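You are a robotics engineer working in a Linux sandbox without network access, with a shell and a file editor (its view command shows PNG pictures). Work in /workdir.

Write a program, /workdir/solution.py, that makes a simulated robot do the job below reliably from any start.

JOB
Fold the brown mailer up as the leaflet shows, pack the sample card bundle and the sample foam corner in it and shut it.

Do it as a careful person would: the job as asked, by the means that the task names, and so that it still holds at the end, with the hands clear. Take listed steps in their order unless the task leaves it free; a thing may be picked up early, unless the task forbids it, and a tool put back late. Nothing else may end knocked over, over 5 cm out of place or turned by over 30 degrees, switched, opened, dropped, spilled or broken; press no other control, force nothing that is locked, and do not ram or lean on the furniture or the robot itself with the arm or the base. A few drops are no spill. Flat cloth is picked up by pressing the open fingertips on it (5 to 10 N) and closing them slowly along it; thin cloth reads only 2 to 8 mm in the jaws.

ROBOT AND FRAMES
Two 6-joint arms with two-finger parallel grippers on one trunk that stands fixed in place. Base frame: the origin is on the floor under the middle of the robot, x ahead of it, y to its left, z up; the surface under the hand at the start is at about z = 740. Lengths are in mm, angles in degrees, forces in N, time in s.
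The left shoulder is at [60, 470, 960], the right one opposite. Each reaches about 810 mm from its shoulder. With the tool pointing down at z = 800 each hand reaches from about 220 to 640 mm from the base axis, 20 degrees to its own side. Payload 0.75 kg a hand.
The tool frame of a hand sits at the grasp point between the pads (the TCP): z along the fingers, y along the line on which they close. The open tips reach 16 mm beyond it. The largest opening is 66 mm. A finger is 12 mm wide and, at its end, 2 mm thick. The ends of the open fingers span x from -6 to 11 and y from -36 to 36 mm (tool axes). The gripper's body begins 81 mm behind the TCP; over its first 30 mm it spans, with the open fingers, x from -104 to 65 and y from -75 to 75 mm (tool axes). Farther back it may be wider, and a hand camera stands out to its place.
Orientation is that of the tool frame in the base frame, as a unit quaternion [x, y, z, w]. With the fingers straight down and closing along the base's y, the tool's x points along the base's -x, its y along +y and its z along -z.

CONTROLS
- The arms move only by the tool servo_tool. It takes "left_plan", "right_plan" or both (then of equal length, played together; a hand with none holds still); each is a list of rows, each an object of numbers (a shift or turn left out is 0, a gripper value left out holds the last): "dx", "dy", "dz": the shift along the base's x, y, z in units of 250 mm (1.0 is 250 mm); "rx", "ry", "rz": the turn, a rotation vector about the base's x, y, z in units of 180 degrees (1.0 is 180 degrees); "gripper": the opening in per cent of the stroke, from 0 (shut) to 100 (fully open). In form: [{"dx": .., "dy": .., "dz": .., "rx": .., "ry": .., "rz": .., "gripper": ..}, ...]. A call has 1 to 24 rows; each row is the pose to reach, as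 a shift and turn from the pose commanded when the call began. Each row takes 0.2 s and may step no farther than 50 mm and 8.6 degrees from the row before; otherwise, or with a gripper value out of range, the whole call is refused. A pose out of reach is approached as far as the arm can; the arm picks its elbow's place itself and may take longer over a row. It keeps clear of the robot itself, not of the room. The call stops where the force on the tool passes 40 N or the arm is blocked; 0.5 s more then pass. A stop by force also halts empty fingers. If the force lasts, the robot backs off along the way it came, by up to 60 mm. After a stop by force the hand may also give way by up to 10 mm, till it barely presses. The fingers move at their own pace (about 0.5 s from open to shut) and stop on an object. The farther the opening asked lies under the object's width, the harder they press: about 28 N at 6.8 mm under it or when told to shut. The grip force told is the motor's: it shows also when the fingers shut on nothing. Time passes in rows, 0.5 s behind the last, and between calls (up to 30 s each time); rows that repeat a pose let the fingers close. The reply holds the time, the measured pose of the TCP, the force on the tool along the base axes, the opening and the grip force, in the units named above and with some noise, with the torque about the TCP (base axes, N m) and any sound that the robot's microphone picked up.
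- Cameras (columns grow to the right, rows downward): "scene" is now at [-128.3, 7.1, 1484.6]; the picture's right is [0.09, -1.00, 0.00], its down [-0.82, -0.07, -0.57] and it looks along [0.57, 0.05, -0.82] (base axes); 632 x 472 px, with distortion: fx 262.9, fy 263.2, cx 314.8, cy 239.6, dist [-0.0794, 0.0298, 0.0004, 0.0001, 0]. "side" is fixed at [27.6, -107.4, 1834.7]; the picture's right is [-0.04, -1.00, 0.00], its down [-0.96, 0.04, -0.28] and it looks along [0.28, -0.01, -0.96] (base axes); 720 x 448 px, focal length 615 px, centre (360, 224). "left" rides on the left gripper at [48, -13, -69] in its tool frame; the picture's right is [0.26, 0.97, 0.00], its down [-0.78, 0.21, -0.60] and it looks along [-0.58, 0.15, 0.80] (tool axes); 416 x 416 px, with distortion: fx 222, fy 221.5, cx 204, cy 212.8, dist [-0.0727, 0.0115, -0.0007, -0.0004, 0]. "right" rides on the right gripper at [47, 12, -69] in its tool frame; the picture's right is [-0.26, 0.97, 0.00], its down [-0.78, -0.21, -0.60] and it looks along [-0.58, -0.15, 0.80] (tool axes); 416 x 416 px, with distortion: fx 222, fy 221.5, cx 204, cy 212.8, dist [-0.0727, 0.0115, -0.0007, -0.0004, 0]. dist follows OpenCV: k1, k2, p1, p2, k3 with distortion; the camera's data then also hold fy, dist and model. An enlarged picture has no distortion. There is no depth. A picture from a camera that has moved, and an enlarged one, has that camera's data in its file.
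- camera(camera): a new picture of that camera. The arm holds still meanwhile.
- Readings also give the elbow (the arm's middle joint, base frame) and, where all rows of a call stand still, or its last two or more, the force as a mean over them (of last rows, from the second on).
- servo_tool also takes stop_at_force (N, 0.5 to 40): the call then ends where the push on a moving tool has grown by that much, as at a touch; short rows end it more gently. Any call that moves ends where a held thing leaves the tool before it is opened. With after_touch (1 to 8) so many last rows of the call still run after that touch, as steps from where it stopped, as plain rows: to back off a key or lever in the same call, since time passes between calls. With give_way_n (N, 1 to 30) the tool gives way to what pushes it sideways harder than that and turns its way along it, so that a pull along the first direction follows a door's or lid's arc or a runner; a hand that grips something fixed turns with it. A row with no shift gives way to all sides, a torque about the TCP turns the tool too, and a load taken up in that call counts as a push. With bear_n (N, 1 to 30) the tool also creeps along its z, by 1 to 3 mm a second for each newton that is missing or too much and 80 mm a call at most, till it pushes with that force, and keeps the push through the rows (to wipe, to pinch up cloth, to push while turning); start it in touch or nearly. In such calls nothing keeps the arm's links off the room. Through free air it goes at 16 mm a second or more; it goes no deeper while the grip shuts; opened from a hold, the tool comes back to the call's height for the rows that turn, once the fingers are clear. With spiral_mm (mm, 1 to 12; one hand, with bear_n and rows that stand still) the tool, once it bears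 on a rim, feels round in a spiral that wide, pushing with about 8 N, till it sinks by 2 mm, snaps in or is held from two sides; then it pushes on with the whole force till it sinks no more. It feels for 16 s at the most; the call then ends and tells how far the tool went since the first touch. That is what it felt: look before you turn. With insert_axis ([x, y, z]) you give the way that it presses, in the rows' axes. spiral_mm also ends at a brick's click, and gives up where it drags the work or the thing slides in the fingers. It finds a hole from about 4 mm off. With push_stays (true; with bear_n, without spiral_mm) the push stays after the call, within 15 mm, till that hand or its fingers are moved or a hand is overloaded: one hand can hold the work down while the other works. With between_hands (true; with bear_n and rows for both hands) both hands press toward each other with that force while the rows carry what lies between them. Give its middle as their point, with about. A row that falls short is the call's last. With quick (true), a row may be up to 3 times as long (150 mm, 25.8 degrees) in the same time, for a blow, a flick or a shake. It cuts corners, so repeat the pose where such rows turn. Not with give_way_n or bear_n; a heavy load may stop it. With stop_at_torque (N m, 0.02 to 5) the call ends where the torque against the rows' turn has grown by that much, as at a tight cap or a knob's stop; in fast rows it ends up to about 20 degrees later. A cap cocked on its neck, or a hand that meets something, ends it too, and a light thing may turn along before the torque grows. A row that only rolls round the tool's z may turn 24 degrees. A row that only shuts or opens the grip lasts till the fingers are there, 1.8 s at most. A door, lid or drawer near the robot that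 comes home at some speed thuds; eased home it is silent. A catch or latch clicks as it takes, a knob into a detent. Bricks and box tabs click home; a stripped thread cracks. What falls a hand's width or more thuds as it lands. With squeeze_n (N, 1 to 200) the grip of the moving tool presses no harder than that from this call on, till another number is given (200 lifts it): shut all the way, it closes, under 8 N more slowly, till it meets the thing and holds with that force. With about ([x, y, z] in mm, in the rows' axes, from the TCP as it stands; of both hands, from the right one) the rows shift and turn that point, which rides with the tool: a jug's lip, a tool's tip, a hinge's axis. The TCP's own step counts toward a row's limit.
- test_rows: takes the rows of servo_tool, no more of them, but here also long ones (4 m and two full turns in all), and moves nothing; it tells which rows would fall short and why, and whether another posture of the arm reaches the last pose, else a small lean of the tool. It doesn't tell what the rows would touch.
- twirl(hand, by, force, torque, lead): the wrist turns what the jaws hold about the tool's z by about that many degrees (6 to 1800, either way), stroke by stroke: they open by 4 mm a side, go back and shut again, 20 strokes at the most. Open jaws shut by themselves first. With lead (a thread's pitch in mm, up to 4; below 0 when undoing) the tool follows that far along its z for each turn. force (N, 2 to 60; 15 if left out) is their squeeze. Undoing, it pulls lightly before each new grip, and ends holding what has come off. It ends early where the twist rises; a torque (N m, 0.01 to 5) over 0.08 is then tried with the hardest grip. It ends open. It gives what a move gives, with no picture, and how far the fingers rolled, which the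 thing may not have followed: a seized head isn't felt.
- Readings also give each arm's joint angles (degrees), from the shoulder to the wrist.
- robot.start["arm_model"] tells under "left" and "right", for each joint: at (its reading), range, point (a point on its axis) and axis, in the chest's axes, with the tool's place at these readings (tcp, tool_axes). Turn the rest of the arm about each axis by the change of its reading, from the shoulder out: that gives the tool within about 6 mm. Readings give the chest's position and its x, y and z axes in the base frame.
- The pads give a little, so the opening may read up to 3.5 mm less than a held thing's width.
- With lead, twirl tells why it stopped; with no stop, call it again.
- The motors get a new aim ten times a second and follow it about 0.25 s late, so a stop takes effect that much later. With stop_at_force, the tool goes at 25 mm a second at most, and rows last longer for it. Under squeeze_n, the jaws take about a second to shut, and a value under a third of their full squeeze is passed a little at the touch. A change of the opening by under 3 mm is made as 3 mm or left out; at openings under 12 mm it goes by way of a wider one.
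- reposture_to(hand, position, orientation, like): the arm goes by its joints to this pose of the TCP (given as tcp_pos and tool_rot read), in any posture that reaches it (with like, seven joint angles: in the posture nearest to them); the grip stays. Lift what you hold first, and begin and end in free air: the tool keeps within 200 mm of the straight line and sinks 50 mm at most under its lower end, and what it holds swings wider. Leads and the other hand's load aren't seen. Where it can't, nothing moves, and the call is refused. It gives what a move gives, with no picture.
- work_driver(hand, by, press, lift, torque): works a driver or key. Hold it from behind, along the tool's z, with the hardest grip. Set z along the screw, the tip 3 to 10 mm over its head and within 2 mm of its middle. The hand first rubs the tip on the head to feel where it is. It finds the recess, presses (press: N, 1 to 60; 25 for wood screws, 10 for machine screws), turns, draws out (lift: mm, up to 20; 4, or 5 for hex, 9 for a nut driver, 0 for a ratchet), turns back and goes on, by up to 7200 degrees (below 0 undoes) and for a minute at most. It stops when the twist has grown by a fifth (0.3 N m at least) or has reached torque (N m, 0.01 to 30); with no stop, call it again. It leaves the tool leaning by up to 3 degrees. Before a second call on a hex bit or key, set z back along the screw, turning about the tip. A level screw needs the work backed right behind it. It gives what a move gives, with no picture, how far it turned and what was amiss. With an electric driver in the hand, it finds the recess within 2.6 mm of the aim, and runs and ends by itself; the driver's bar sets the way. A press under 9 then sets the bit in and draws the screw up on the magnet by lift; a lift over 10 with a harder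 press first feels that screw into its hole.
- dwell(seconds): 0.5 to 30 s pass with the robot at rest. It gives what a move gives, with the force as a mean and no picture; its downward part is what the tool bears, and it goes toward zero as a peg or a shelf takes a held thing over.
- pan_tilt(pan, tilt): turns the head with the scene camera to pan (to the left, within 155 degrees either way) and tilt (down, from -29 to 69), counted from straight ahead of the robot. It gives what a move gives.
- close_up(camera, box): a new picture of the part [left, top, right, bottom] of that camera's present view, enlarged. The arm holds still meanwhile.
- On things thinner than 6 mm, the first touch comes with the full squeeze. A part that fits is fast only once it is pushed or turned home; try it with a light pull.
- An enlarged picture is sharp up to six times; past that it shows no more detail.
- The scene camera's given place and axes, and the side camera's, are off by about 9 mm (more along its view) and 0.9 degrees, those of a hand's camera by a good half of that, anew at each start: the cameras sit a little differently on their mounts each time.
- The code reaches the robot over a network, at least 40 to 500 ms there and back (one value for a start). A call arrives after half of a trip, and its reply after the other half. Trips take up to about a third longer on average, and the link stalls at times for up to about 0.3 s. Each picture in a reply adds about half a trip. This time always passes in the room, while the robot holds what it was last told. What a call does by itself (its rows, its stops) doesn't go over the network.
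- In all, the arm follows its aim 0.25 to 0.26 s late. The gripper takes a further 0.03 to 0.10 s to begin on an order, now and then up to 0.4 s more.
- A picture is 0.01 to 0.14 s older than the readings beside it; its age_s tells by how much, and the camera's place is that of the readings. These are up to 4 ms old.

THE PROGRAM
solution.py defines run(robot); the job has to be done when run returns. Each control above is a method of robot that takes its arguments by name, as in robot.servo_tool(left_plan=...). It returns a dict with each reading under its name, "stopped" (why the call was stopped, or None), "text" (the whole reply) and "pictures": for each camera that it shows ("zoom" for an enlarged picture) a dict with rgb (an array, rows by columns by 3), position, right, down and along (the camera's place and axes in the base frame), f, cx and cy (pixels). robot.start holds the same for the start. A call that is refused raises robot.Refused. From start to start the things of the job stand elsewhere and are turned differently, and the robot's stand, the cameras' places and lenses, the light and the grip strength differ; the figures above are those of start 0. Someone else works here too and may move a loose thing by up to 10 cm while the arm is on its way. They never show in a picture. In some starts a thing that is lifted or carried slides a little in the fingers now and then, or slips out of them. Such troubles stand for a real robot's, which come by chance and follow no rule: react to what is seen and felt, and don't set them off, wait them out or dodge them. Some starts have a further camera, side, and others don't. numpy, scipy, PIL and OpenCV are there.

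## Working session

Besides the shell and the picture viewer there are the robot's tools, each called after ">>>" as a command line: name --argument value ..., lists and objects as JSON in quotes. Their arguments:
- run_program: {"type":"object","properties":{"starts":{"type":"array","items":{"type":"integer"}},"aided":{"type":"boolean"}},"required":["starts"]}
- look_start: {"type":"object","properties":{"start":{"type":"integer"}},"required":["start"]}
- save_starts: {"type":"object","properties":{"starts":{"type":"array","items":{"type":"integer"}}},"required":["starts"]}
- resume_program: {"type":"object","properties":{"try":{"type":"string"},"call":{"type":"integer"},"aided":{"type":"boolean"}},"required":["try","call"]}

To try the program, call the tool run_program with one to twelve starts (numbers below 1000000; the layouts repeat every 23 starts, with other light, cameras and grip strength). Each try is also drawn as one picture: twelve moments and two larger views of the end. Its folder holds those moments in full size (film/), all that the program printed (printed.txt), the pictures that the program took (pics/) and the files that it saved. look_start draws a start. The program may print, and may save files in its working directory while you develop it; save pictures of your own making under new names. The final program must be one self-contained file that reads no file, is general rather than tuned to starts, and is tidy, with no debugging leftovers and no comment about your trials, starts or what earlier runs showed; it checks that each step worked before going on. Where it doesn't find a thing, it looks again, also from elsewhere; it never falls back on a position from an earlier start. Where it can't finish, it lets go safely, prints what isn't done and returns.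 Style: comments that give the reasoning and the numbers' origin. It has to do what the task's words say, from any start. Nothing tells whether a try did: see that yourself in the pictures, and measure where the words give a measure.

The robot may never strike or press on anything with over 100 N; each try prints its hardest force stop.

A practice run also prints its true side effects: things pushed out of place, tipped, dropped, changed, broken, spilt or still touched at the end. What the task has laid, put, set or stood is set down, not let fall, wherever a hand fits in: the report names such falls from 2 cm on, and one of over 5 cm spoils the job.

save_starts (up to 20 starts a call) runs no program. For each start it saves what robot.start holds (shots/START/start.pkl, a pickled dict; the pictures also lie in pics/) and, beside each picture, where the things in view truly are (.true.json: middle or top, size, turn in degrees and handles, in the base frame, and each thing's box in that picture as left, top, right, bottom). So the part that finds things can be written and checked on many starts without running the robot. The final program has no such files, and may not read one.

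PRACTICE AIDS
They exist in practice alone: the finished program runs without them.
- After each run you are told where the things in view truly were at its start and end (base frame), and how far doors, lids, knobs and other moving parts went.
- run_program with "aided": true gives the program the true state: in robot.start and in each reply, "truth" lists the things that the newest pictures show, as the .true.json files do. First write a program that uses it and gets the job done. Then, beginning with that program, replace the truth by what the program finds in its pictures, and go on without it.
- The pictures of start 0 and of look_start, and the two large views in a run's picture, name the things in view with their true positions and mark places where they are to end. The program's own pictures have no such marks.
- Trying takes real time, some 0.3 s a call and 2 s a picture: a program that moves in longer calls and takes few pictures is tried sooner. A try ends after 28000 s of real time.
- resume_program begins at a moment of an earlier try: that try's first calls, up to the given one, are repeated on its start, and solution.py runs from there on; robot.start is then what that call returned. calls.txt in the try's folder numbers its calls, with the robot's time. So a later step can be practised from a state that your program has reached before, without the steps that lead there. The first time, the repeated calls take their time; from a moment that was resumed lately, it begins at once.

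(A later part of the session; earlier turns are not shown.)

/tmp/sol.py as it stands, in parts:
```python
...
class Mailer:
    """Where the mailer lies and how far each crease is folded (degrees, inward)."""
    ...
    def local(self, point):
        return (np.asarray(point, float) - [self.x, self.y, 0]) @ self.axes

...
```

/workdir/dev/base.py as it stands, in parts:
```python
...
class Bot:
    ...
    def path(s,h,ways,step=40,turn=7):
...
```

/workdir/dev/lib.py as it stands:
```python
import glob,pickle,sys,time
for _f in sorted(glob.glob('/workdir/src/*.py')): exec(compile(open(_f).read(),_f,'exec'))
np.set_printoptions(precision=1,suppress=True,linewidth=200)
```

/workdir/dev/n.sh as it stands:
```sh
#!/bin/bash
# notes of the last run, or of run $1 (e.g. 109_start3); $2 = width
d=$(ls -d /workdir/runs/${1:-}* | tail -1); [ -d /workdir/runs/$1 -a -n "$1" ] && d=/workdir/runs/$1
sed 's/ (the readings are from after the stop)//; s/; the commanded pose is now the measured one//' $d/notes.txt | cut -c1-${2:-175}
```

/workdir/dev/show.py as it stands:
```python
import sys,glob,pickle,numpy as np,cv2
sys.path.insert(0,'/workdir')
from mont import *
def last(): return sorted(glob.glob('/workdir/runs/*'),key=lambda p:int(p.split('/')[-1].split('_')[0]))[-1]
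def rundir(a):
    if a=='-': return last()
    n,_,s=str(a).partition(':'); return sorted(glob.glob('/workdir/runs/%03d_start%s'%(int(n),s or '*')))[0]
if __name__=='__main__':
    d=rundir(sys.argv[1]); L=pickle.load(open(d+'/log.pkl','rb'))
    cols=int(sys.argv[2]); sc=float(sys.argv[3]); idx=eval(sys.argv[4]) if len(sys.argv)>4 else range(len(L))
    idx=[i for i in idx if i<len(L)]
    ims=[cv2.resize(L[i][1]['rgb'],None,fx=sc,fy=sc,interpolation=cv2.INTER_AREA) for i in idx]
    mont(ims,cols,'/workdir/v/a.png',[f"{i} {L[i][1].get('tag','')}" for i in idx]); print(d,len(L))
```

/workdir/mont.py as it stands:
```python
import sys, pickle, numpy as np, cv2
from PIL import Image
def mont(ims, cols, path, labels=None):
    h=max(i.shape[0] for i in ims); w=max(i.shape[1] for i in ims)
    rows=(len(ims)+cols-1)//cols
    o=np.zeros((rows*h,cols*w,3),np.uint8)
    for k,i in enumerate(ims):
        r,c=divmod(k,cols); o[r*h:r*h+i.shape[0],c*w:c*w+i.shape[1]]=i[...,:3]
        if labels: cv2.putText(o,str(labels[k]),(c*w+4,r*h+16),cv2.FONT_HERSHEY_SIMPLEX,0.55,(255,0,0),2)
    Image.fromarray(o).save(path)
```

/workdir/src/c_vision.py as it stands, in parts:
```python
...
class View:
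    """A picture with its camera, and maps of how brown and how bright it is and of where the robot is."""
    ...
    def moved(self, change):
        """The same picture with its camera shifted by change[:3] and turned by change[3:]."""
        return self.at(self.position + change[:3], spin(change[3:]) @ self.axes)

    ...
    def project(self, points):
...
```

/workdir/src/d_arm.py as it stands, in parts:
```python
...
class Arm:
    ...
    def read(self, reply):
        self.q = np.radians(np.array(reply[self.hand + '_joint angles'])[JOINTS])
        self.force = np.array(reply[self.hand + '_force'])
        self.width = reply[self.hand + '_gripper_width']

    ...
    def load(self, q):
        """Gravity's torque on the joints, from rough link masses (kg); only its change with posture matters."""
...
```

```bash
cd /workdir; cat src/f_cell.py; sed -n 1,75p src/e_find.py; cat dev/t69.py dev/t65.py
```

```text
# ---------------------------------------------------------------- the work cell
DOWN = aim([0, 0, -1], [-1, 0, 0])
REST = {'left': np.array([300.0, 400, 210]), 'right': np.array([300.0, -400, 210])}
# Hand poses for calibrating: lean of the fingers forward and inward, turn about the vertical, distance of the camera.
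# None leans straight away from the shoulder, where the wrist would be singular.
SURVEY = ((0.0, 0.0, -20, 290), (0.5, -0.2, -50, 230), (0.3, -0.3, -100, 250), (0.0, 0.0, -90, 210), (-0.25, 0.3, -70, 280),
          (-0.3, 0.6, 10, 270), (-0.4, 0.6, 60, 230), (0.1, 0.2, 100, 260), (0.0, 0.2, 40, 220), (0.2, 0.1, -10, 240))


class Cell(Arms):
    """The arms together with the cameras and what is known of the mailer."""

    def __init__(self, robot):
        super().__init__(robot)
        self.overview = View(robot.start['pictures']['scene'])
        self.scene_error, self.gains = np.zeros(6), (1, 1, 1)
        self.mailer = None

    def picture(self, camera, gains=(1, 1, 1)):
        return View(self.robot.camera(camera=camera)['pictures'][camera], gains)

    def scene(self):
        return self.picture('scene', self.gains).moved(self.scene_error)

    def hand_view(self, hand):
        """A picture of a hand's camera, with the camera where the calibration puts it."""
        (p, R), mount = self.arm[hand].pose(), self.arm[hand].mount
        return self.picture(hand).at(p + R @ mount.position, R @ mount.axes)

    def close_up(self, points):
        """An enlarged scene picture that holds the given points."""
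        pixels = self.overview.moved(self.scene_error).project(points)
        size = self.overview.size
        half = np.minimum(size / 2, size * max(((np.ptp(pixels, axis=0) / 2 + 8) / size).max(), 1 / 12))
        middle = np.clip((pixels.min(0) + pixels.max(0)) / 2, half, size - half)
        box = [int(v) for v in (*(middle - half), *(middle + half))]
        return View(self.robot.close_up(camera='scene', box=box)['pictures']['zoom'], self.gains).moved(self.scene_error)

    def mailer_view(self, mailer):
        return self.close_up(edge_points(mailer, self.overview.position)[0])

    def fit_mailer(self, view, guess, folds=None, slack=10.0):
        """Fits the place, and the creases in folds (name: expected error in degrees), to a view."""
        folds = folds or {}

        def changed(x):
            return Mailer(guess.x + x[0], guess.y + x[1], guess.yaw + x[2],
                          guess.folds | {name: guess.folds[name] + d for name, d in zip(folds, x[3:])})

        scale = view.data['f'] / np.linalg.norm(view.position - guess.world([0, 0, 0]))     # pixels per mm
        reaches = [max(4, round(slack * scale * k)) for k in (2, 2, 1.2, 0.7)] + [4, 4]
        x, _, count, share = fit_outline(lambda x: (view, changed(x)), [slack, slack, slack / 3, *folds.values()], reaches)
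        return changed(x), count, share

    def find_blank(self):
        guess = search_mailer(self.scene(), Mailer(350, 0, 0), range(0, 360, 4), 260)
        view = self.mailer_view(guess)
        blank = self.fit_mailer(view, guess)[0]
        _, _, count, share = self.fit_camera(view, blank)
        return (blank, view) if count > 120 and share > 0.6 else (None, None)

    @staticmethod
    def fit_camera(view, blank):
        return fit_outline(lambda x: (view.moved(x), blank), [12] * 3 + [0.02] * 3, (30, 30, 20, 12, 8, 5, 4))

    def survey_poses(self, hand, blank):
        """Hand poses from which the hand's camera looks at the blank."""
        s = -SIDE[hand]
        for forward, inward, yaw, distance in SURVEY:
            R = aim([forward, -s * inward, -1], yawed(s * yaw) @ [-1, 0, 0])
            target = np.array([min(blank.x + 40, 390), blank.y + s * 50, 0])
            p = target - R @ (distance * unit([-0.58, 0.15 * s, 0.8]) + [48, -13 * s, -69])
            # Stay above the deck's edge, short of the leaflet and within easy reach.
            yield np.array([np.clip(p[0], 250, 370), s * np.clip(s * p[1], -20, 400), max(p[2], 115)]), R

    def survey(self, hand, blank):
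        """Pictures of the blank from many postures; each gives the true pose of the camera relative to the blank."""
        arm, fixes, corners = self.arm[hand], [], []
        for p, R in self.survey_poses(hand, blank):
            if arm.solve(p, R, arm.wanted) is None:
                continue
            self.move({hand: [Way(p, R, OPEN)]}, step=48, turn=8)
            view = self.picture(hand)
            p, R = arm.pose()
            mount = view.at((view.position - p) @ R, R.T @ view.axes)
            corners.append([find_finger_corner(view, mount.project(finger_corner(side, arm.width)), side) for side in (-1, 1)])
            x, information, count, share = fit_outline(lambda x: (view.moved(x), blank), [20] * 3 + [0.06] * 3,
                                                       (35, 35, 30, 20, 12, 8, 5, 4))
            if count > 60 and share > 0.6:
                # Play in the joints adds about 0.5 mm and 0.1 degrees to the fit's own uncertainty.
                doubt = np.linalg.inv(information) + np.diag([0.5] * 3 + [0.002] * 3) ** 2
                fixes.append((arm.q, view.moved(x), np.linalg.cholesky(np.linalg.inv(doubt)).T))
        self.move({hand: [Way(REST[hand], DOWN, OPEN)]}, step=48, turn=8)
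        return fixes, mount, np.median(corners, 0), arm.width

    def calibrate(self):
        """Finds the errors of both arms and of the scene camera, with the flat blank as the gauge."""
        blank, view = self.find_blank()
        if blank is None:
            return False
        for arm in self.arm.values():
            arm.errors = np.zeros(18)
        surveys = {hand: self.survey(hand, blank) for hand in HANDS}
        again = self.find_blank()[0]
        if (again is None or np.hypot(again.x - blank.x, again.y - blank.y) > 2 or abs(wrap(again.yaw - blank.yaw)) > 1
                or min(len(s[0]) for s in surveys.values()) < 5):
            return False
        # Expected sizes: joint zeros, the arm's foot, the camera's mount; then the blank's place and the table's height.
        sizes = np.r_[np.radians([1, 1, 1, 2.5, 2.5, 2.5]), [4] * 3, np.radians([0.3] * 3), [4] * 3, np.radians([0.35] * 3)]
        sizes = np.r_[sizes, sizes, 20, 20, 10, 0.03]

        def misses(x):
            out, pivot, Q = [x / sizes], blank.world([0, 0, 0]), spin([0, 0, x[39]])
            for hand, errors in zip(HANDS, (x[:18], x[18:36])):
                fixes, mount, corners, width = surveys[hand]
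                mount = mount.moved(errors[12:])
                out.append((mount.project([finger_corner(side, width) for side in (-1, 1)]) - corners).ravel() / 0.8)
                for q, seen, weight in fixes:
                    p, R = self.arm[hand].pose(q, errors)
                    position = pivot + x[36:39] + Q @ (seen.position - pivot)
                    out.append(weight @ np.r_[p + R @ mount.position - position, turn_between(Q @ seen.axes, R @ mount.axes)])
            return np.concatenate(out)

        x = least_squares(misses, np.zeros(40), x_scale=sizes, loss='soft_l1', f_scale=2).x
        for hand, errors in zip(HANDS, (x[:18], x[18:36])):
            errors[8] -= x[38]
            self.arm[hand].errors, self.arm[hand].mount = errors, surveys[hand][1].moved(errors[12:])
        self.mailer = Mailer(blank.x + x[36], blank.y + x[37], blank.yaw + np.degrees(x[39]))
        change = self.fit_camera(view, self.mailer)[0]
        self.scene_error = np.r_[self.scene_error[:3] + change[:3],
                                 turn_between(np.eye(3), spin(change[3:]) @ spin(self.scene_error[3:]))]
        return True

    def prepare(self):
        for hand in HANDS:
            self.reposture(hand, REST[hand], DOWN)
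        self.gains = white_balance(self.scene())
        if not any(self.calibrate() for _ in range(3)):
            raise Failed('the flat mailer was not found')
        self.room = Room(self.scene(), self.mailer)

    def look(self, expected=None, measure=()):
        """Finds the mailer again, its creases being about as expected, and measures the creases named."""
        guess, before = self.mailer.but(expected), self.mailer.folds
        for _ in range(3):
            view = self.close_up(np.vstack([edge_points(m, self.overview.position)[0] for m in (self.mailer, guess)]))
            found = search_mailer(view, guess, range(-44, 45, 4), 130)
            if np.hypot(found.x - guess.x, found.y - guess.y) < 20 and abs(wrap(found.yaw - guess.yaw)) < 10:
                break
            guess = self.mailer = search_mailer(self.scene(), guess, range(-60, 61, 4), 170)
        tensor = contrast(view, view.scale(found))
        loose = {name: 5 for name in ('back', 'lid', 'flap') if guess.folds['back'] > 5}
        mailer = self.fit_mailer(view, found, loose, 6)[0]
        for name in measure:
            # What hangs on the panel is either as expected or, if the step failed, as it was.
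            unchanged = mailer.but({other: before[other] for other in carried(name)})
            bases = [mailer] + [unchanged] * any(unchanged.folds[other] != mailer.folds[other] for other in carried(name)[1:])
            mailer = max((base.but({name: float(angle)}) for base in bases for angle in range(-50 if 'ear' in name else -4, 131, 4)),
                         key=lambda m: edge_support(view, tensor, m, name))
        self.mailer = self.fit_mailer(view, mailer, loose | dict.fromkeys(measure, 3), 4)[0]
        return view

    def look_among(self, outcomes, measure):
        """Tries each outcome that a step may have had, keeps the one that fits the pictures best and returns it."""
        before, results = self.mailer, []
        for expected in outcomes:
            self.mailer = before
            view = self.look(expected, measure)
            results.append((self.room.misfit(view, self.mailer), self.mailer, expected))
        self.say('misfits', *[result[0] for result in results])
        _, self.mailer, expected = min(results, key=lambda result: result[0])
        return expected


# ---------------------------------------------------------------- finding things
TABLE_TINT = -0.082                  # how brown the table is; the board is 0.14 and grey is 0


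def table_map(view, image, xs, ys, height=0.0):
    """An image of the view laid out on a level plane: rows follow xs, columns follow ys."""
    grid = np.stack([*np.meshgrid(xs, ys, indexing='ij'), np.full((len(xs), len(ys)), height)], -1)
    pixels = view.project(grid)
    return sample(image, pixels) * (view.inside(pixels) if image.ndim == 2 else view.inside(pixels)[..., None])


def search_mailer(view, guess, turns, reach):
    """Coarse place of the mailer: its silhouette is slid and turned over a map of brown (+1) and not brown (-1)."""
    cell, half = 4.0, 100
    count = int(reach / cell) + half
    xs, ys = (middle + cell * np.arange(-count, count + 1) for middle in (guess.x, guess.y))
    evidence = np.clip((view.brown - 0.06) / 0.05, -1, 1) * (1 - view.robot)
    evidence = table_map(view, evidence.astype(np.float32), xs, ys)
    evidence[xs < 215] = 0                           # the robot's deck hides the near part
    best = (-np.inf, None)
    for turn in turns:
        shape = np.zeros((2 * half + 1, 2 * half + 1), np.uint8)
        for name, (R, t) in Mailer(guess.x, guess.y, guess.yaw + turn, guess.folds).placed().items():
            rays = PANELS[name]['outline'] @ R[:, :2].T + t - view.position
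            corners = (view.position - rays * view.position[2] / rays[:, 2:])[:, :2] - [guess.x, guess.y]
            cv2.fillPoly(shape, [np.round(corners[:, ::-1] / cell + half).astype(np.int32)], 1)
        # A rim of the opposite sign keeps the shape from settling inside something larger, such as the door.
        shape = 2.0 * shape - cv2.dilate(shape, np.ones((9, 9), np.uint8))
        _, score, _, (column, row) = cv2.minMaxLoc(cv2.matchTemplate(evidence, shape.astype(np.float32), cv2.TM_CCORR))
        if score > best[0]:
            best = (score, Mailer(xs[row + half], ys[column + half], wrap(guess.yaw + turn), guess.folds))
    return best[1]


def white_balance(view):
    """Gains for red, green and blue that take out a camera's colour cast, judged by the blue table top."""
    tint = np.percentile(table_map(view, view.brown, np.arange(250, 550, 5), np.arange(-350, 350, 5)), 25)
    change = (TABLE_TINT - tint) / 0.57              # red and blue make up 0.57 of brown's denominator
    return 1 + change, 1, 1 - change


def hull_of(mask, least):
    """Convex outline, as rows and columns, of those patches of a map that have at least so many cells."""
    patches = cv2.findContours(cv2.morphologyEx(mask.astype(np.uint8), cv2.MORPH_OPEN, np.ones((3, 3), np.uint8)),
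                               cv2.RETR_EXTERNAL, cv2.CHAIN_APPROX_SIMPLE)[0]
    patches = [patch for patch in patches if cv2.contourArea(patch) > least]
    return cv2.convexHull(np.vstack(patches))[:, 0, ::-1].copy() if patches else np.zeros((1, 2), np.int32)


def depth_in(outline, points):
    """How far each point lies inside a polygon (below zero: outside)."""
    outline = np.asarray(outline, np.float32)
    return np.array([cv2.pointPolygonTest(outline, (float(x), float(y)), True) for x, y in np.atleast_2d(points)[:, :2]])


# The gripper's rail, its two cameras, the wrist and the roots of the fingers as boxes (least and greatest x, y, z) in the tool frame.
HAND_BOXES = np.array([[(-25, -77, -110), (25, 77, -81)], [(30, -30, -105), (68, 30, -62)],
                       [(-104, -23, -150), (-25, 23, -95)], [(-30, -30, -220), (30, 30, -110)],
                       [(-18, -20, -81), (23, 20, -30)]], float)
HAND_CORNERS = np.array([(x, y, z) for box in HAND_BOXES for x in box[:, 0] for y in box[:, 1] for z in box[:, 2]])


def off_hand(way, points):
    """Least distance of some points from the body of a hand."""
    local = ((points - way.p) @ way.R)[:, None]
    return np.linalg.norm(np.maximum(HAND_BOXES[:, 0] - local, local - HAND_BOXES[:, 1]).clip(0), axis=2).min()


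class Room:
    """The table top and the leaflet that stands on it, as outlines from above."""

    def __init__(self, view, blank):
        cell, origin = 5.0, np.array([180.0, -800.0])
        xs, ys = origin[0] + cell * np.arange(160), origin[1] + cell * np.arange(320)
        brown, robot = table_map(view, view.brown, xs, ys), table_map(view, view.robot, xs, ys)
import sys,pickle,glob,numpy as np
sys.path.insert(0,'/workdir/dev'); sys.path.insert(0,'/workdir')
from devjob import *
import devjob
for d in sorted(glob.glob('/workdir/runs/11*_start*')):
    try: L=pickle.load(open(d+'/log.pkl','rb')); room=pickle.load(open(sorted(glob.glob(d+'/ck_*.pkl'))[-1],'rb'))['job']['room']
    except Exception: continue
    for k,(c,p) in enumerate(L):
        if p['tag'] not in('look:flap','look:right wing') or c!='scene_zoom' or (k+1<len(L) and L[k+1][0]=='scene'): continue
        if p['mailer'][3]['left top']<50: continue
        v=View(p,p.get('gains',(1,1,1))).moved(p['scene_error']); g=Mailer(*p['guess'])
        j=object.__new__(Cell); before=L[k-2][1]['mailer'] if L[k-1][0]=='scene' else p['mailer']; j.room=room
        j.mailer=Mailer(*p['mailer'][:3],before[3]); j.overview=v; j.close_up=lambda P:v; j.scene=lambda:v; j.look=lambda e,m:devjob._look(j,e,m); j.say=lambda *a:print(np.round(a[1:]),end=' ')
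        M=['left wing','flap'] if 'flap' in p['tag'] else ['right wing']
        O=[{'left wing':100,'flap':62},{'left wing':100,'lid':8},{'lid':10}] if 'flap' in p['tag'] else [{'right wing':95},{'lid':8}]
        j.look_among(O,M); f=tfolds(p['truth'])
        print(d[-11:],p['n'],' '.join('%s=%.0f/%.0f'%(ab(n),j.mailer.folds[n],f.get(n,np.nan)) for n in M+['lid','back']))
import sys,pickle,numpy as np,cv2
sys.path.insert(0,'/workdir/dev'); sys.path.insert(0,'/workdir')
from show import *
# t65.py cols scale run:start@call ...
ims=[];tags=[]
for a in sys.argv[3:]:
    r,n=a.split('@'); L=pickle.load(open(rundir(r)+'/log.pkl','rb'))
    p=min((p for k,p in L),key=lambda p:abs(p['n']-int(n))); sc=float(sys.argv[2])
    ims.append(cv2.resize(p['rgb'],None,fx=sc,fy=sc,interpolation=cv2.INTER_AREA)); tags.append(a+' '+p['tag'])
mont(ims,int(sys.argv[1]),'/workdir/v/a.png',tags)
```

```bash
cd /workdir; for s in 2 5 9 12 13 14 15 16 18 19 20 21; do echo "== $s: $(dev/n.sh 113_start$s 170 | grep -E '^#|^CK' | sed -E 's/^#[0-9]+ look [^(]*\(([^ ]+) ([^ ]+) ([^ ]+).*/\1,\2/; s/^CK ([a-z]+).*/[\1]/' | tr '\n' ' ')"; done; cat dev/devjob.py | head -120
```

```text
== 2: [cal] +3,-0 [space] +3,+1 +3,+0 +4,-0 +3,+0 +4,+0 +3,+0 [back] +4,+0 +3,-0 +4,-0 +3,+0 +4,+0 [front] +4,+1 +4,+0 +4,+0 +3,-0 +3,+0 +3,+1 [ears] +4,-0 +3,+0 +3,+1 +4,-0 +4,+2 +4,+0 -12,+41 +4,-0 [right] +4,+0 +4,-0 +4,-0 +4,-0 +4,-0 [left] +4,-1 +4,-1 +4,-1 +3,-0 +3,-0 +4,-1 [packed] +4,-0 +4,-0 [wings] +3,-0 [shut] 
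== 5: [cal] +3,+1 [space] +1,+1 +0,+0 +1,+0 +1,+0 +1,+0 +2,-1 [back] +2,+1 +2,+1 +3,+1 +3,+2 +3,+1 [front] +3,+1 +2,+1 +3,+0 +2,+0 +3,+1 [ears] +3,+1 +2,+1 +2,+1 +3,+1 -0,+4 +1,+2 -21,+32 +3,+1 [right] +3,+1 +3,+2 -8,+0 +6,+1 +6,+1 +3,+2 [left] +3,+1 +4,+1 +4,+1 +3,+1 +3,+1 +3,+1 [packed] -1,+2 +0,+1 +3,+0 +5,+1 [wings] +3,+1 [shut] 
== 9: [cal] +2,+1 [space] +2,-0 +2,-0 +1,-1 +1,-0 +1,-1 +2,-0 +1,-1 +1,-1 [back] +2,-0 +3,-0 +2,+0 +3,+0 +3,-0 [front] +2,-0 +3,-0 +2,+1 +3,+0 +3,-0 [ears] +2,-0 +2,+0 +2,+0 +3,-0 -5,-0 +3,-1 +3,-0 +3,-0 [right] +3,+0 +3,+0 +3,+0 +3,+0 +3,+0 +3,+0 [left] +3,+1 +3,+1 +3,+1 +3,-0 +3,-0 +3,+0 [packed] +3,+1 +3,+0 [wings] +3,-0 [shut] 
== 12: [cal] +4,-1 [space] +5,-1 +4,-1 +5,-1 +4,-0 +6,-0 +5,-0 +5,-0 +4,-1 +6,+0 [back] +5,-1 +5,-1 +5,-1 +4,-1 +5,-0 +5,-1 +5,-0 [front] +5,-1 +4,-1 +4,-1 +5,-1 +5,-0 +5,-0 [ears] +5,-1 +4,-1 +4,-1 +4,-1 +6,-2 -1,-0 -13,+36 +0,-0 +5,-2 [right] +5,-1 +5,-1 +5,-1 +5,-1 +6,-1 [left] +5,-1 +5,-1 +6,-2 +5,-1 +5,-1 +4,-1 +5,-1 [packed] +5,-1 -10,-0 [wings] +6,-1 [shut] 
== 13: [cal] +0,+1 [space] -1,+1 -1,+2 -0,+1 -0,+2 -1,+2 -1,+2 [back] -0,+2 -0,+2 +0,+2 +1,+2 -0,+2 [front] +0,+2 -0,+2 +0,+1 -1,+2 +0,+1 [ears] +0,+2 -1,+2 -0,+2 +0,+2 -7,+7 +0,+2 -18,+42 +0,+1 [right] +0,+2 +0,+2 +0,+2 +0,+2 +0,+2 +0,+2 [left] +0,+2 -0,+2 +0,+2 -1,+1 -1,+1 +0,+2 [packed] +0,+1 -0,+2 -0,+1 -0,+2 -0,+2 +0,+1 
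== 14: [cal] +2,+2 [space] +1,+1 +1,+2 +2,+1 +2,+2 +1,+2 +2,+1 +2,+1 +2,+0 [back] +3,+1 +3,+1 +3,+1 +3,+2 +3,+1 +2,+2 [front] +3,+2 +2,+2 +2,+1 +2,+1 +3,+2 +2,+1 [ears] +3,+2 +2,+2 +2,+2 +2,+1 -5,+3 +2,+1 -14,+41 +3,+1 [right] +2,+1 +3,+1 +3,+1 +3,+1 +3,+1 +2,+1 [left] +3,+1 +3,+1 +3,+1 +3,+0 +3,+0 +3,+0 [packed] +3,+0 +3,+2 [wings] +2,+1 [shut] 
== 15: [cal] -5,-4 [space] -4,-4 -2,-4 -1,-4 -2,-4 -2,-4 -2,-4 [back] -3,-5 -4,-5 -4,-5 -3,-5 -3,-5 [front] -3,-5 -3,-5 -4,-5 -4,-4 -3,-4 [ears] -4,-5 -4,-5 -4,-5 -3,-5 -10,-3 -25,+24 -3,-5 -4,-6 [right] -3,-5 -3,-5 -3,-6 -3,-5 -3,-6 [left] -3,-5 -3,-5 -3,-5 -3,-5 -3,-4 -3,-5 -3,-6 [packed] -11,-2 -20,-4 -21,-6 +86,-9 +94,-34 +100,-35 +108,-48 +108,-54 +122,-67 
== 16: [cal] +3,+1 [space] +2,+1 +2,+1 +2,+1 +3,+1 +3,+1 +3,+1 [back] +3,+1 +4,+1 +3,+2 +4,+1 +3,+1 +3,+1 +4,+1 +4,+2 +4,+1 +4,+1 +4,+2 [front] +3,+2 +4,+1 +4,+2 +3,+2 +4,+1 [ears] +4,+1 +3,+1 +3,+1 +3,+1 -20,+34 -15,+39 -16,+35 +3,+1 [right] +5,+2 +3,+1 +7,+1 +7,+1 +5,+1 [left] +4,+1 +4,+1 +5,+1 +5,+1 +5,+1 +5,+1 +4,+1 [packed] +5,+1 +6,+1 +4,+1 -7,+1 [wings] +6,+1 +5,+1 +4,+2 [shut] 
== 18: [cal] +4,-4 [space] +5,-4 +5,-4 +6,-4 +5,-4 +5,-4 +5,-5 [back] +4,-5 +4,-4 +5,-4 +5,-4 +5,-4 [front] +5,-4 +4,-5 +5,-4 +5,-4 +5,-4 [ears] +5,-4 +5,-4 +5,-4 +5,-5 -5,+2 -1,-2 -16,+36 +5,-5 [right] +6,-5 +6,-5 +5,-5 +6,-5 +6,-4 [left] -4,-4 -10,-5 -12,-5 -12,-5 -13,-4 -12,-4 -13,-3 [packed] -13,-4 +6,-4 -9,-4 -11,-5 +6,-4 -10,-5 -11,-5 +114,-76 +113,-71 +113,-71 +113,-72 +113,-73 
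== 19: [cal] -5,-3 [space] -3,-3 -3,-3 -2,-3 -2,-4 -3,-3 -3,-4 [back] -2,-4 -3,-4 -2,-4 -2,-4 -2,-4 [front] -3,-3 -3,-4 -4,-3 -3,-3 -4,-3 [ears] -3,-4 -4,-3 -4,-3 -3,-4 -9,-0 -3,-4 -25,+29 -3,-4 [right] -3,-3 -3,-4 -3,-4 -3,-4 -3,-4 [left] -2,-3 -2,-3 -2,-3 -3,-3 -3,-3 -3,-3 -2,-3 [packed] -3,-3 -2,-3 [wings] -2,-3 [shut] 
== 20: [cal] -1,-4 [space] -1,-5 -0,-4 +0,-4 -0,-4 -1,-4 -0,-4 [back] -2,-5 -3,-6 -3,-6 -3,-5 -1,-5 -2,-5 -1,-5 [front] -1,-5 -1,-5 -2,-4 -3,-4 -2,-4 -2,-4 [ears] -1,-5 -1,-5 -1,-5 -1,-6 -10,-4 -1,-5 -1,-5 -2,-6 [right] -2,-6 -1,-7 -1,-7 -1,-7 -1,-7 -1,-6 [left] -1,-5 -1,-5 -1,-5 -1,-5 -1,-5 -1,-5 [packed] -1,-5 -1,-5 [wings] -1,-5 [shut] 
== 21: [cal] -5,-4 [space] -3,-3 -3,-3 -3,-3 -3,-3 -3,-3 -3,-4 [back] -4,-4 -3,-4 -3,-4 -3,-4 -3,-4 -2,-4 [front] -3,-4 -3,-3 -3,-3 -3,-3 -3,-3 [ears] -3,-4 -4,-4 -4,-4 -3,-4 -9,-2 -21,+31 -21,+37 -4,-4 [right] -1,-4 -14,-4 -0,-4 -0,-4 -1,-5 [left] -2,-4 -2,-4 -2,-4 -2,-4 -2,-4 -2,-4 [packed] -3,-4 +72,+10 [wings] +190,-9 +158,-6 +123,-1 +119,-2 +95,-5 +94,-5 +94,-5 +94,-8 +58,+9 +52,-19 +36,-30 +17,-16 
from lib import *
import os
SHORT={'front wall':'front','back wall':'back','lid':'lid','tuck flap':'flap'}
for _h in HANDS: SHORT.update({_h+' outer wall':_h+' outer',_h+' wall top':_h+' top',_h+' inner wall':_h+' inner',_h+' front ear':_h+' front ear',_h+' back ear':_h+' back ear',_h+' lid wing':_h+' wing'})
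def tfolds(truth): return {SHORT[t['name'][13:]]:t['now'] for t in truth or [] if 'now' in t}
def tpose(truth):
    for t in truth or []:
        if t['name']=='brown mailer': return t['centre'][:2]+[t['yaw'],t['tilt']]
    return []
def ab(n): return ''.join(w[0] for w in n.split()) if ' ' in n else n
def fs(f,lim=1.5): return ' '.join('%s=%.0f'%(ab(k),v) for k,v in sorted(f.items()) if abs(v)>lim)
class Rec:
    def __init__(s,robot): s.robot=robot; s.start=robot.start; s.log=[]; s.n=0; s.truth=None; s.job=None; s.tag=''; s.Refused=robot.Refused
    def __getattr__(s,name):
        f=getattr(s.robot,name)
        def call(**kw):
            r=f(**kw); s.n+=1
            if r.get('stopped'): print('STOP',s.n,r['stopped'])
            if 'sound' in r.get('text','').lower() or 'click' in r.get('text','').lower(): print('HEARD',s.n,r.get('heard','?'+r['text'][-80:]))
            for c,p in (r.get('pictures') or {}).items():
                if name not in('camera','close_up'): continue
                s.truth=r.get('truth'); p=dict(p); p['truth']=s.truth; p['tag']=s.tag; p['n']=s.n; p['state']={k:v for k,v in s.job.reply.items() if k not in('pictures','text','truth','arm_model')}
                j=s.job; p['scene_error']=j.scene_error; p['gains']=j.gains; p['mailer']=j.mailer and (j.mailer.x,j.mailer.y,j.mailer.yaw,dict(j.mailer.folds)); p['errors']={h:j.arm[h].errors for h in HANDS}; p['guess']=s.__dict__.get('guess'); p['mounts']={h:(j.arm[h].mount.position,j.arm[h].mount.axes,j.arm[h].pose()) for h in HANDS if hasattr(j.arm[h],'mount')}
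                s.log.append((kw.get('camera')+('_zoom' if c=='zoom' else ''),p))
            return r
        return call
def begin(robot,cls,ck=None):
    rec=Rec(robot)
    if ck:
        d=pickle.load(open(ck,'rb')); j=object.__new__(cls); j.gains=(1,1,1); j.clicks=0; j.stopped=''; j.patience=np.inf; j.order=list(HANDS); j.__dict__.update(d['job']); j.robot=rec; rec.n=d['n']; j.reply=d['reply']; [(a.__dict__.setdefault('synced',True),a.__dict__.setdefault('trail',[])) for a in j.arm.values()]
    else: j=cls(rec)
    rec.job=j; return j
def check(j,name):
    if getattr(j,'dry',0): return
    d={k:v for k,v in j.__dict__.items() if k not in('robot','reply') and not callable(v)}
    o=d['overview'].at(d['overview'].position,d['overview'].axes); d['overview']=o
    for v in [o]+[a.mount for a in j.arm.values() if hasattr(a,'mount')]:
        for k in ('rgb','bright','brown','robot'): v.__dict__.pop(k,None)
        v.data={k:x for k,x in v.data.items() if k!='rgb'}
    pickle.dump(dict(job=d,n=j.robot.n,reply={k:v for k,v in j.reply.items() if k!='pictures'}),open('ck_%s.pkl'%name,'wb')); isinstance(name,str) and print('CK',name,j.robot.n)
def end(j): pickle.dump(j.robot.log,open('log.pkl','wb'))
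def peek(j,tag,P=None,rad=150):
    j.robot.tag=tag
    if P is None: v=j.mailer_view(j.mailer)
    else: v=j.close_up(j.mailer.world(np.array(P)+rad*np.array([[1,0,0],[-1,0,0],[0,1,0],[0,-1,0]])))
    j.robot.tag=''; f=tfolds(j.robot.truth); print(tag,'|',fs(f),tpose(j.robot.truth)); return v,f
def tip(j,h,t=TIP): p,R=j.arm[h].pose(); return j.mailer.local(p+R@t)
def rep(j,h,tag='',t=TIP):
    a=j.arm[h]; p,R=a.pose(a.wanted); print(tag,h[0],'want',j.mailer.local(p+R@t),'at',tip(j,h,t),'F',a.force@j.mailer.axes)
def at(j,P,R,g=None,t=TIP,F=(0,0,0)):
    R=j.mailer.axes@R; return Way(j.mailer.world(P)-R@t,R,g,j.mailer.axes@F)
class Dry:
    start=None; Refused=Exception
    def dwell(s,**k): return s.job.reply
def dry(j):
    def play(commands,**o):
        for h,p in commands.items():
            a=j.arm[h]; a.command=p[-1][0]; a.q=a.command+a.lag(a.command,0)
            for q,g in p:
                if g is not None: a.opening=g; a.width=max(g,6)
            P,R=a.pose(); z=min((P+R@(TIP+[0,s*a.opening/2,0]))[2] for s in(-1,1)); a.force=np.array([0,0,3*max(0,2-z)])
        return True
    for a in j.arm.values(): a.lag_terms=a.lag_terms*0; a.learn=lambda k:0; a.lead=lambda q,p:0*q
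    def reposture(h,p,R,bend=1):
        a=j.arm[h]; q=a.posture(p,R,bend)
        if q is None: raise Failed('reposture %s'%p)
        j.play({h:[(x,None) for x in np.linspace(a.q,q,20)]}); a.wanted=q; a.push=np.zeros(3); a.trim=np.zeros(3); a.synced=True
    j.reposture=reposture
    j.play=play; j.close_up=lambda *a,**k:None; j.picture=lambda *a,**k:None; j.mailer_view=lambda *a,**k:None
    j.fit_mailer=lambda v,g,*a,**k:(g,300,1.0); j.robot.robot.job=j; j.dry=True
_begin=begin
def begin(robot,cls,ck=None):
    if isinstance(robot,Dry) and not ck:
        robot.start=pickle.load(open('/workdir/shots/12/start.pkl','rb')); j=_begin(robot,cls); j.mailer=Mailer(*eval(os.environ.get('M','387,130,-88')))
        for h,a in j.arm.items(): a.q=a.wanted=a.command=a.solve(REST[h],DOWN,a.q); a.synced=True
        j.prepare=lambda:None
    else: j=_begin(robot,cls,ck)
    if isinstance(robot,Dry): dry(j)
    return j

def trace(j):
    move=j.move; j.robot.moves=[]
    def wrapped(ways,**o):
        q0={h:j.arm[h].q for h in ways}; ok=move(ways,**o)
        for h in ways:
            a=j.arm[h]; p,R,pts,ax=a.chain(a.q)
            j.robot.moves.append(dict(h=h,q=a.q,q0=q0[h],qc=a.command,want=a.wanted,s=a.heading,g=a.load(a.q),F=a.force,T=np.array(j.reply.get(h+'_wrist_torque',[0,0,0])),free=o.get('free',True),J=np.r_[np.cross(ax,p-pts).T,ax.T],R=R,tag=j.robot.tag,n=j.robot.n))
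        return ok
    j.move=wrapped
def end(j):
    pickle.dump(j.robot.log,open('log.pkl','wb')); pickle.dump(j.robot.__dict__.get('moves',[]),open('moves.pkl','wb'))
def tf(j,n=None,P=(0,-60,30),r=110):
    j.close_up(j.mailer.world(np.array(P)+r*np.array([[1,0,0],[-1,0,0],[0,1,0],[0,-1,0]]))); f=tfolds(j.robot.truth)
    return f.get(n,np.nan) if n else fs(f)
def hover(j,h,w,tol=0.8):
    a=j.arm[h]; off=np.zeros(3)
    for k in range(4):
        j.move({h:[Way(w.p+off,w.R,w.opening)]},free=k==0); e=w.p-a.pose()[0]
        if np.abs(e[:2]).max()<tol: break
        off=off+e*[1,1,0]
    return j.mailer.axes.T@off
def relook(j,tag='look'):
    v,f=peek(j,tag); j.mailer=j.fit_mailer(v,j.mailer.but(f))[0]
def wait(j,s): j.take(j.robot.dwell(seconds=s))
def note(j,tag):
    j.robot.tag=tag; j.close_up(j.mailer.world(np.array([[230,0,0],[-230,0,0],[0,200,100],[0,-120,0]]))); j.robot.tag=''
    if getattr(j,'dry',0): return
    s=' '.join('%s%s w%.0f F%s'%(h[0],np.round(j.where(h)).astype(int).tolist(),j.arm[h].width,np.round(j.arm[h].force@j.mailer.axes).astype(int).tolist()) for h in HANDS if j.where(h)[2]<170).replace(', ',',')
    f=tfolds(j.robot.truth); f={k:v for k,v in f.items() if abs(v-j.mailer.folds[k])>4}
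    print(' ',tag,s,'|',fs(f,-1),str(tpose(j.robot.truth)).replace('.0','').replace(' ',''),things(j) if tag in('over','pushed') else '')
Hands.note=note
def relook(j,tag='look',dryf=None):
    if getattr(j,'dry',0): j.mailer=j.mailer.but(dryf); return
    j.robot.tag=tag; v=j.mailer_view(j.mailer); j.robot.tag=''; f=tfolds(j.robot.truth); m,c,s=j.fit_mailer(v,j.mailer.but(f),slack=14); j.mailer=m
    print(tag,'|',fs(f),tpose(j.robot.truth),'fit %.0f %.0f %.1f n%d %.2f'%(m.x,m.y,m.yaw,c,s))
def fold(j,**f):
    j.mailer=j.mailer.but({k.replace('_',' '):v for k,v in f.items()})

def need(j,name,lo,hi=999):
    if getattr(j,'dry',0): return
```

```bash
cd /workdir; python3 dev/t65.py 3 0.8 113:15@651 113:15@661 113:18@616 113:12@782 113:2@624 113:12@826
```

```text
(no output)
```

View /workdir/v/a.png

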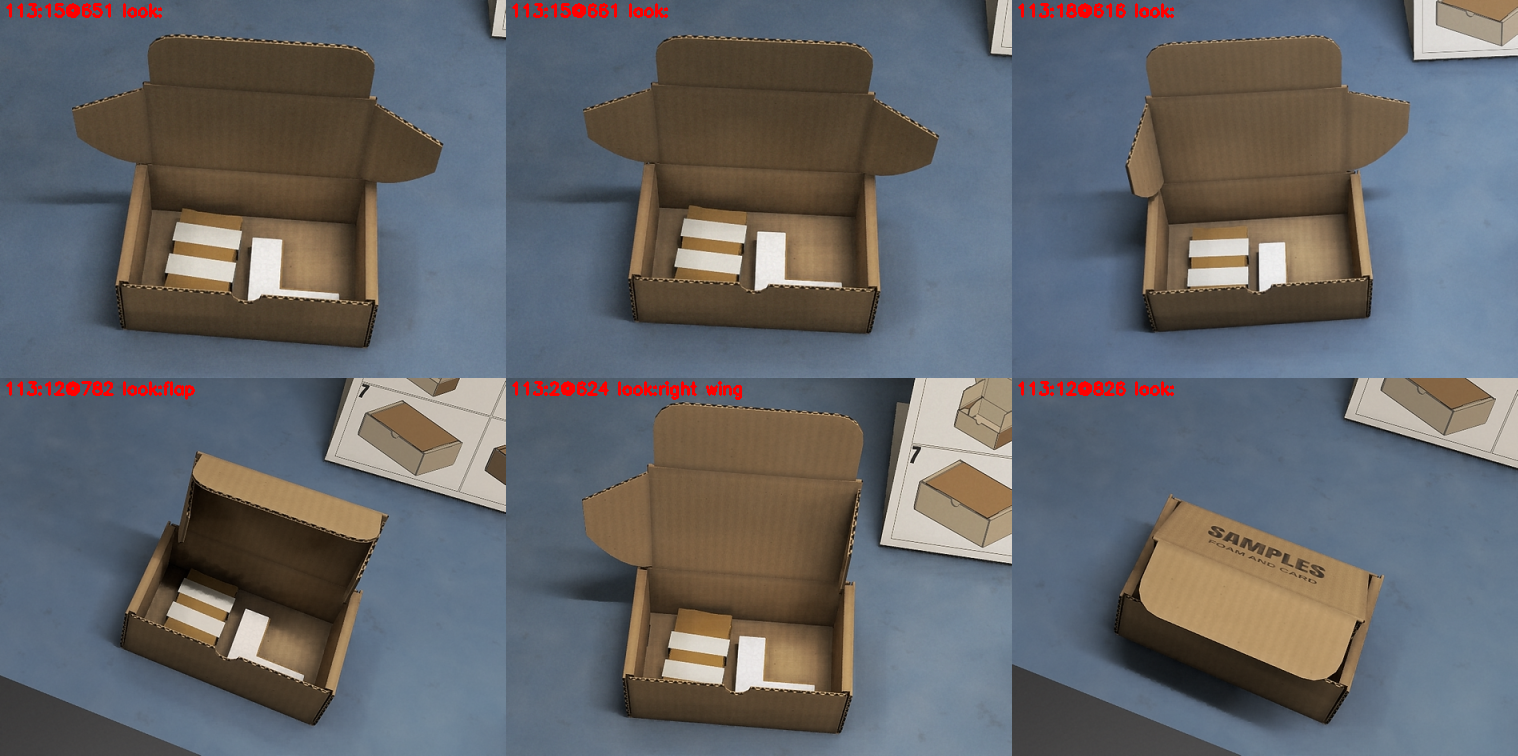

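```bash
cd /workdir; sed -n 75,195p src/e_find.py; sed -n 120,200p dev/devjob.py; cat dev/crop.py
```

```text
        brown, robot = table_map(view, view.brown, xs, ys), table_map(view, view.robot, xs, ys)
        blue = brown < 0.55 * TABLE_TINT
        table = cv2.boxPoints(cv2.minAreaRect(hull_of(blue, 400)))
        bare = cv2.fillConvexPoly(np.zeros(blue.shape, np.uint8), np.int32(table[:, ::-1]), 1)
        for name, (R, t) in blank.placed().items():
            corners = ((PANELS[name]['outline'] @ R[:, :2].T + t)[:, :2] - origin) / cell
            cv2.fillPoly(bare, [np.int32(corners[:, ::-1].round())], 0)
        # The leaflet is what covers the table without being blue or brown and is larger than the foam corner.
        white = (cv2.erode(bare, np.ones((9, 9))) > 0) & (np.abs(brown - 0.035) < 0.06) & (robot < 0.5) & (xs > 250)[:, None]
        self.table, self.leaflet = origin + cell * table, origin + cell * hull_of(white, 250)

    def off_leaflet(self, points):
        """Distance of points from the leaflet, which leans back by a fifth of its height."""
        points = np.atleast_2d(points)
        away = points[:, :2] / np.linalg.norm(points[:, :2], axis=1, keepdims=True)
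        return -depth_in(self.leaflet, points[:, :2] - 0.2 * points[:, 2:] * away).max()

    def misfit(self, view, mailer):
        """The area in cm^2, within 45 mm of the mailer's silhouette, where picture and model clearly disagree."""
        def covered(*outlines):
            mask = np.zeros(view.brown.shape, np.uint8)
            for points in outlines:
                cv2.fillPoly(mask, [np.int32(view.project(points).round())], 1)
            return mask

        scale = view.scale(mailer)
        shape = covered(*[PANELS[name]['outline'] @ R[:, :2].T + t for name, (R, t) in mailer.placed().items()])
        table, leaflet = (covered(outline @ np.eye(2, 3)) for outline in (self.table, self.leaflet))
        outside, inside = (cv2.distanceTransform(mask, cv2.DIST_L2, 3) / scale for mask in (1 - shape, shape))
        wrong = ((outside > 5) & (outside < 45) & (table > leaflet) & (view.brown > 0.09)) | ((inside > 5) & (view.brown < 0.5 * TABLE_TINT))
        return (wrong & (view.robot < 0.1)).sum() / (10 * scale) ** 2

    def clearance(self, way):
        """How far a hand stays from the leaflet and from the robot's deck (edge at x = 185, top at z = 93)."""
        corners = way.p + HAND_CORNERS @ way.R.T
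        return min(self.off_leaflet(corners), (corners - [185, 0, 93])[:, ::2].max(1).min())


THICK = 17.0                         # height of both things to be packed
BLUE, CARD, WHITE = (85, 110, 140), (170, 135, 90), (215, 215, 210)


def block(x0, x1, y0, y1):
    return np.array([(x0, y0), (x1, y0), (x1, y1), (x0, y1)], float)


# Each thing from above, as coloured blocks in mm.
LOOKS = {'card bundle': [(block(-25, 25, -45, 45), (160, 110, 55)), (block(-26.5, 26.5, 12.3, 30.5), WHITE),
                         (block(-26.5, 26.5, -18.2, 0), WHITE)],
         'foam corner': [(block(-35, 35, -35, -11), WHITE), (block(-35, -11, -35, 35), WHITE)]}


class Thing:
    """One of the things to be packed, where it lies, and how well the picture matched it (1 at best)."""

    def __init__(self, name, x, y, yaw, match=1.0):
        self.name, self.middle, self.yaw, self.match = name, np.array([x, y, 0.0]), yaw, match

    def world(self, point):
        return np.asarray(point, float) @ yawed(self.yaw).T + self.middle

    def corners(self):
        flat = np.vstack([corners for corners, _ in LOOKS[self.name]])
        return self.world(np.c_[flat, np.zeros(len(flat))])


def hues(rgb):
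    """How brown a picture is, with just a little of how bright: this hardly changes in a shadow."""
    bright = rgb.sum(2) + 60
    return np.dstack([(rgb[..., 0] - rgb[..., 2]) / bright, 0.07 * np.log(bright)])


def match_thing(view, name, near, reach, cell, yaws, top=THICK, ground=BLUE, looks=np.asarray):
    """Slides and turns a drawing of the thing over a map of the plane of its top face, and compares their looks."""
    half = int(62 / cell)
    xs, ys = (near[k] + cell * np.arange(-int(reach[k] / cell) - half, int(reach[k] / cell) + half + 1) for k in (0, 1))
    colours = cv2.GaussianBlur(view.rgb, (0, 0), max(0.3, 0.4 * cell * view.data['f'] / np.linalg.norm(view.position - [*near[:2], top])))
    image = table_map(view, colours, xs, ys, top)
    seen = table_map(view, 1 - view.robot, xs, ys, top) > 0.5
    if seen.mean() < 0.2:
        return Thing(name, *near[:2], 0, 0.0)
    image = looks(np.where(seen[..., None], image, np.median(image[seen], 0)))
    foot = (view.position - near)[:2] * THICK / (view.position[2] - top + THICK)     # where the sides show
    best = Thing(name, *near[:2], 0, 0.0)
    for yaw in yaws:
        drawing = np.full((2 * half + 1, 2 * half + 1, 3), ground, np.uint8)
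        for shade, shifts in ((0.55, (0 * foot, foot)), (1, (0 * foot,))):
            for corners, colour in LOOKS[name]:
                points = np.vstack([corners @ yawed(yaw)[:2, :2].T + shift for shift in shifts]) / cell + half
                hull = cv2.convexHull(np.round(16 * points[:, ::-1]).astype(np.int32))
                cv2.fillConvexPoly(drawing, hull, [shade * c for c in colour], cv2.LINE_AA, 4)
        scores = cv2.matchTemplate(image, looks(cv2.GaussianBlur(drawing.astype(np.float32), (0, 0), 0.8)), cv2.TM_CCOEFF_NORMED)
        _, score, _, (column, row) = cv2.minMaxLoc(np.nan_to_num(scores))
        if score > best.match:
            best = Thing(name, xs[row + half], ys[column + half], yaw, score)
    return best


def find_thing(view, name, near, reach, **options):
    thing = match_thing(view, name, near, reach, 3, range(0, 360, 8), **options)
    return match_thing(view, name, thing.middle, (9, 9), 1, thing.yaw + np.arange(-9, 9.1, 1.5), **options)


def finger_corner(side, width):
    """The corner of a finger end that stands out farthest in the hand's picture, in the tool frame."""
    return np.array([6.5, side * (width / 2 + 0.9), 17.3])


def find_finger_corner(view, guess, side):
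    """The outermost point of the black finger near the expected pixel."""
    (x, y), half = np.round(guess).astype(int), 36
    patch = cv2.resize(view.bright[y - half:y + half, x - half:x + half], None, fx=4, fy=4)
    dark = (patch < 0.45 * np.percentile(patch, [5, 75]).sum()).astype(np.uint8)
    count, labels, stats, _ = cv2.connectedComponentsWithStats(dark)
    if count < 2:
        return guess
    rows, columns = np.nonzero(labels == 1 + stats[1:, cv2.CC_STAT_AREA].argmax())
    i = (-rows - side * 0.5 * columns).argmax()
    return (np.array([columns[i], rows[i]]) + 0.5) / 4 - 0.5 + [x - half, y - half]


    if getattr(j,'dry',0): return
    v=tfolds(j.robot.truth).get(name)
    if v is not None and not lo<=v<=hi: raise Failed('%s=%.0f'%(name,v))

def resync(j):
    if getattr(j,'dry',0):
        for a in j.arm.values(): a.synced=True
        return
    L=pickle.load(open('/workdir/runs/051_start12/ck_ri.pkl','rb'))['job']['arm']
    for h in HANDS: j.arm[h].lag_terms=L[h].lag_terms; j.arm[h].lag_doubt=L[h].lag_doubt; j.reposture(h,REST[h],DOWN)
def foot(j,h,tag):
    j.robot.tag=tag; j.close_up(j.mailer.world(np.array([[150,0,0],[-150,0,0],[0,100,100],[0,-80,0]]))); j.robot.tag=''
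    if getattr(j,'dry',0): return
    f=tfolds(j.robot.truth); o,t,i=[f.get(h+' '+n,np.nan) for n in('outer','top','inner')]; a=np.radians(np.cumsum([o,t,i])); L=np.array([63.1,6.8,65.3])
    s=' '.join('%s%s w%.1f F%s'%(k[0],np.round(j.where(k)).astype(int).tolist(),j.arm[k].width,np.round(j.arm[k].force@j.mailer.axes).astype(int).tolist()) for k in HANDS).replace(', ',',')
    print(' ',tag,s,'g%.0f'%j.reply[h+'_grip_force'],'| %.1f %.1f %.1f foot u%.1f z%.1f'%(o,t,i,93.2+L@np.cos(a),1.5+L@np.sin(a)),'b%.0f f%.0f'%(f.get('back',np.nan),f.get('front',np.nan)),str(tpose(j.robot.truth)).replace('.0','').replace(' ',''))
Hands.foot=foot

def say(j,*a): print('   ',*[np.round(x,2) if isinstance(x,(float,np.floating)) else x for x in a])
Arms.say=say
def things(j):
    out=''
    for t in j.robot.truth or []:
        if t['name'].startswith('sample'): out+=' %s%s yaw%.0f t%.0f'%(t['name'][7],np.round(j.mailer.local(np.array(t['centre'])-TABLE)).astype(int).tolist(),wrap(t['yaw']-j.mailer.yaw),t.get('tilt',0))
    return out
_look=Cell.look
def devlook(j,expected=None,measure=()):
    if getattr(j,'dry',0): j.mailer=j.mailer.but(expected); return
    j.robot.tag='look:'+','.join(measure); g=j.mailer.but(expected); j.robot.guess=(g.x,g.y,g.yaw,dict(g.folds)); v=_look(j,expected,measure); j.robot.tag=''
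    f=tfolds(j.robot.truth); m=j.mailer; tp=tpose(j.robot.truth)
    s=' '.join('%s=%.0f/%.0f'%(ab(k),m.folds[k],f.get(k,np.nan)) for k in measure)
    bad=' '.join('%s=%.0f/%.0f'%(ab(k),m.folds[k],f[k]) for k in f if k not in measure and abs(f[k]-m.folds[k])>9)
    print('#%d look %.0f %.0f %.0f'%(j.robot.n,m.x,m.y,m.yaw),'(%+.0f %+.0f %+.0f t%.0f)'%(m.x-tp[0],m.y-tp[1],wrap(m.yaw-tp[2]),tp[3]) if tp else '',s,bad and '~ '+bad)
    if getattr(j,'cheat',0): j.mailer=m.but({k:f[k] for k in measure if k in f})
    check(j,j.robot.n)
    return v
Cell.look=devlook
import sys,pickle,numpy as np,cv2
sys.path.insert(0,'/workdir/dev'); sys.path.insert(0,'/workdir')
from lib import *
from mont import *
from show import rundir
# crop.py run cols "[i,..]" X,Y,Z half_mm
d=rundir(sys.argv[1]); L=pickle.load(open(d+'/log.pkl','rb')); cols=int(sys.argv[2]); idx=[i for i in eval(sys.argv[3]) if -len(L)<=i<len(L)]; P=np.array(eval(sys.argv[4]),float); half=float(sys.argv[5]); S=int(sys.argv[6]) if len(sys.argv)>6 else 360
ims=[]
for i in idx:
    p=L[i][1]; v=View(p).moved(p['scene_error']) if L[i][0].startswith('scene') else View(p); M=Mailer(*p['mailer']); c=v.project(M.world(P)); k=p['f']/np.linalg.norm(v.position-M.world(P))*half
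    A=np.array([[S/2/k,0,S/2-c[0]*S/2/k],[0,S/2/k,S/2-c[1]*S/2/k]]); ims.append(cv2.warpAffine(p['rgb'],A,(S,S),flags=cv2.INTER_CUBIC))
mont(ims,cols,'/workdir/v/a.png',[f"{i} {L[i][1].get('tag','')}" for i in idx]); print(len(L))
```

```bash
cd /workdir; cat > dev/t70.py <<'EOF'
import sys,pickle,numpy as np,cv2
sys.path.insert(0,'/workdir/dev'); sys.path.insert(0,'/workdir')
from devjob import *
from mont import *
from show import rundir
# t70.py hand cols half run:start:tag:k ...   crops with believed finger ends
hand=sys.argv[1]; half=float(sys.argv[3]); S=380; ims=[];tags=[]
for a in sys.argv[4:]:
    r,s,tag,k=a.split(':'); L=pickle.load(open(rundir(r+':'+s)+'/log.pkl','rb'))
    n0=int([l for l in open(rundir(r+':'+s)+'/notes.txt') if l.startswith('CK packed')][0].split()[2]) if 'CK packed' in open(rundir(r+':'+s)+'/notes.txt').read() else 0
    c=[p for _,p in L if p['tag']==tag and p['n']>n0 and Mailer(*p['mailer']).local(p['mounts'][hand][2][0])[2]>75]
    p=c[int(k)]; v=View(p).moved(p['scene_error']); P,R=p['mounts'][hand][2]; w=p['state'][hand+'_gripper_width']
    mid=P+R@TIP; cpx=v.project(mid); kk=p['f']/np.linalg.norm(v.position-mid)*half; z=S/2/kk
    A=np.array([[z,0,S/2-cpx[0]*z],[0,z,S/2-cpx[1]*z]]); im=cv2.warpAffine(p['rgb'],A,(S,S),flags=cv2.INTER_CUBIC)
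    im=np.clip(255*(im/255.)**0.6,0,255).astype(np.uint8)
    for side in(-1,1):
        q=(v.project([P+R@[x,side*(w/2+1),16] for x in(-3.5,8.5)])-cpx)*z+S/2
        cv2.line(im,tuple(np.int32(q[0])),tuple(np.int32(q[1])),(255,0,0),1)
    ims.append(im); tags.append(a)
mont(ims,int(sys.argv[2]),'/workdir/v/a.png',tags)
EOF
python3 dev/t70.py left 4 55 113:13:45:1 113:13:85:1 113:16:45:0 113:21:85:0 113:2:45:0 113:2:85:0 113:9:45:0 113:21:132:0
```

```text
(no output)
```

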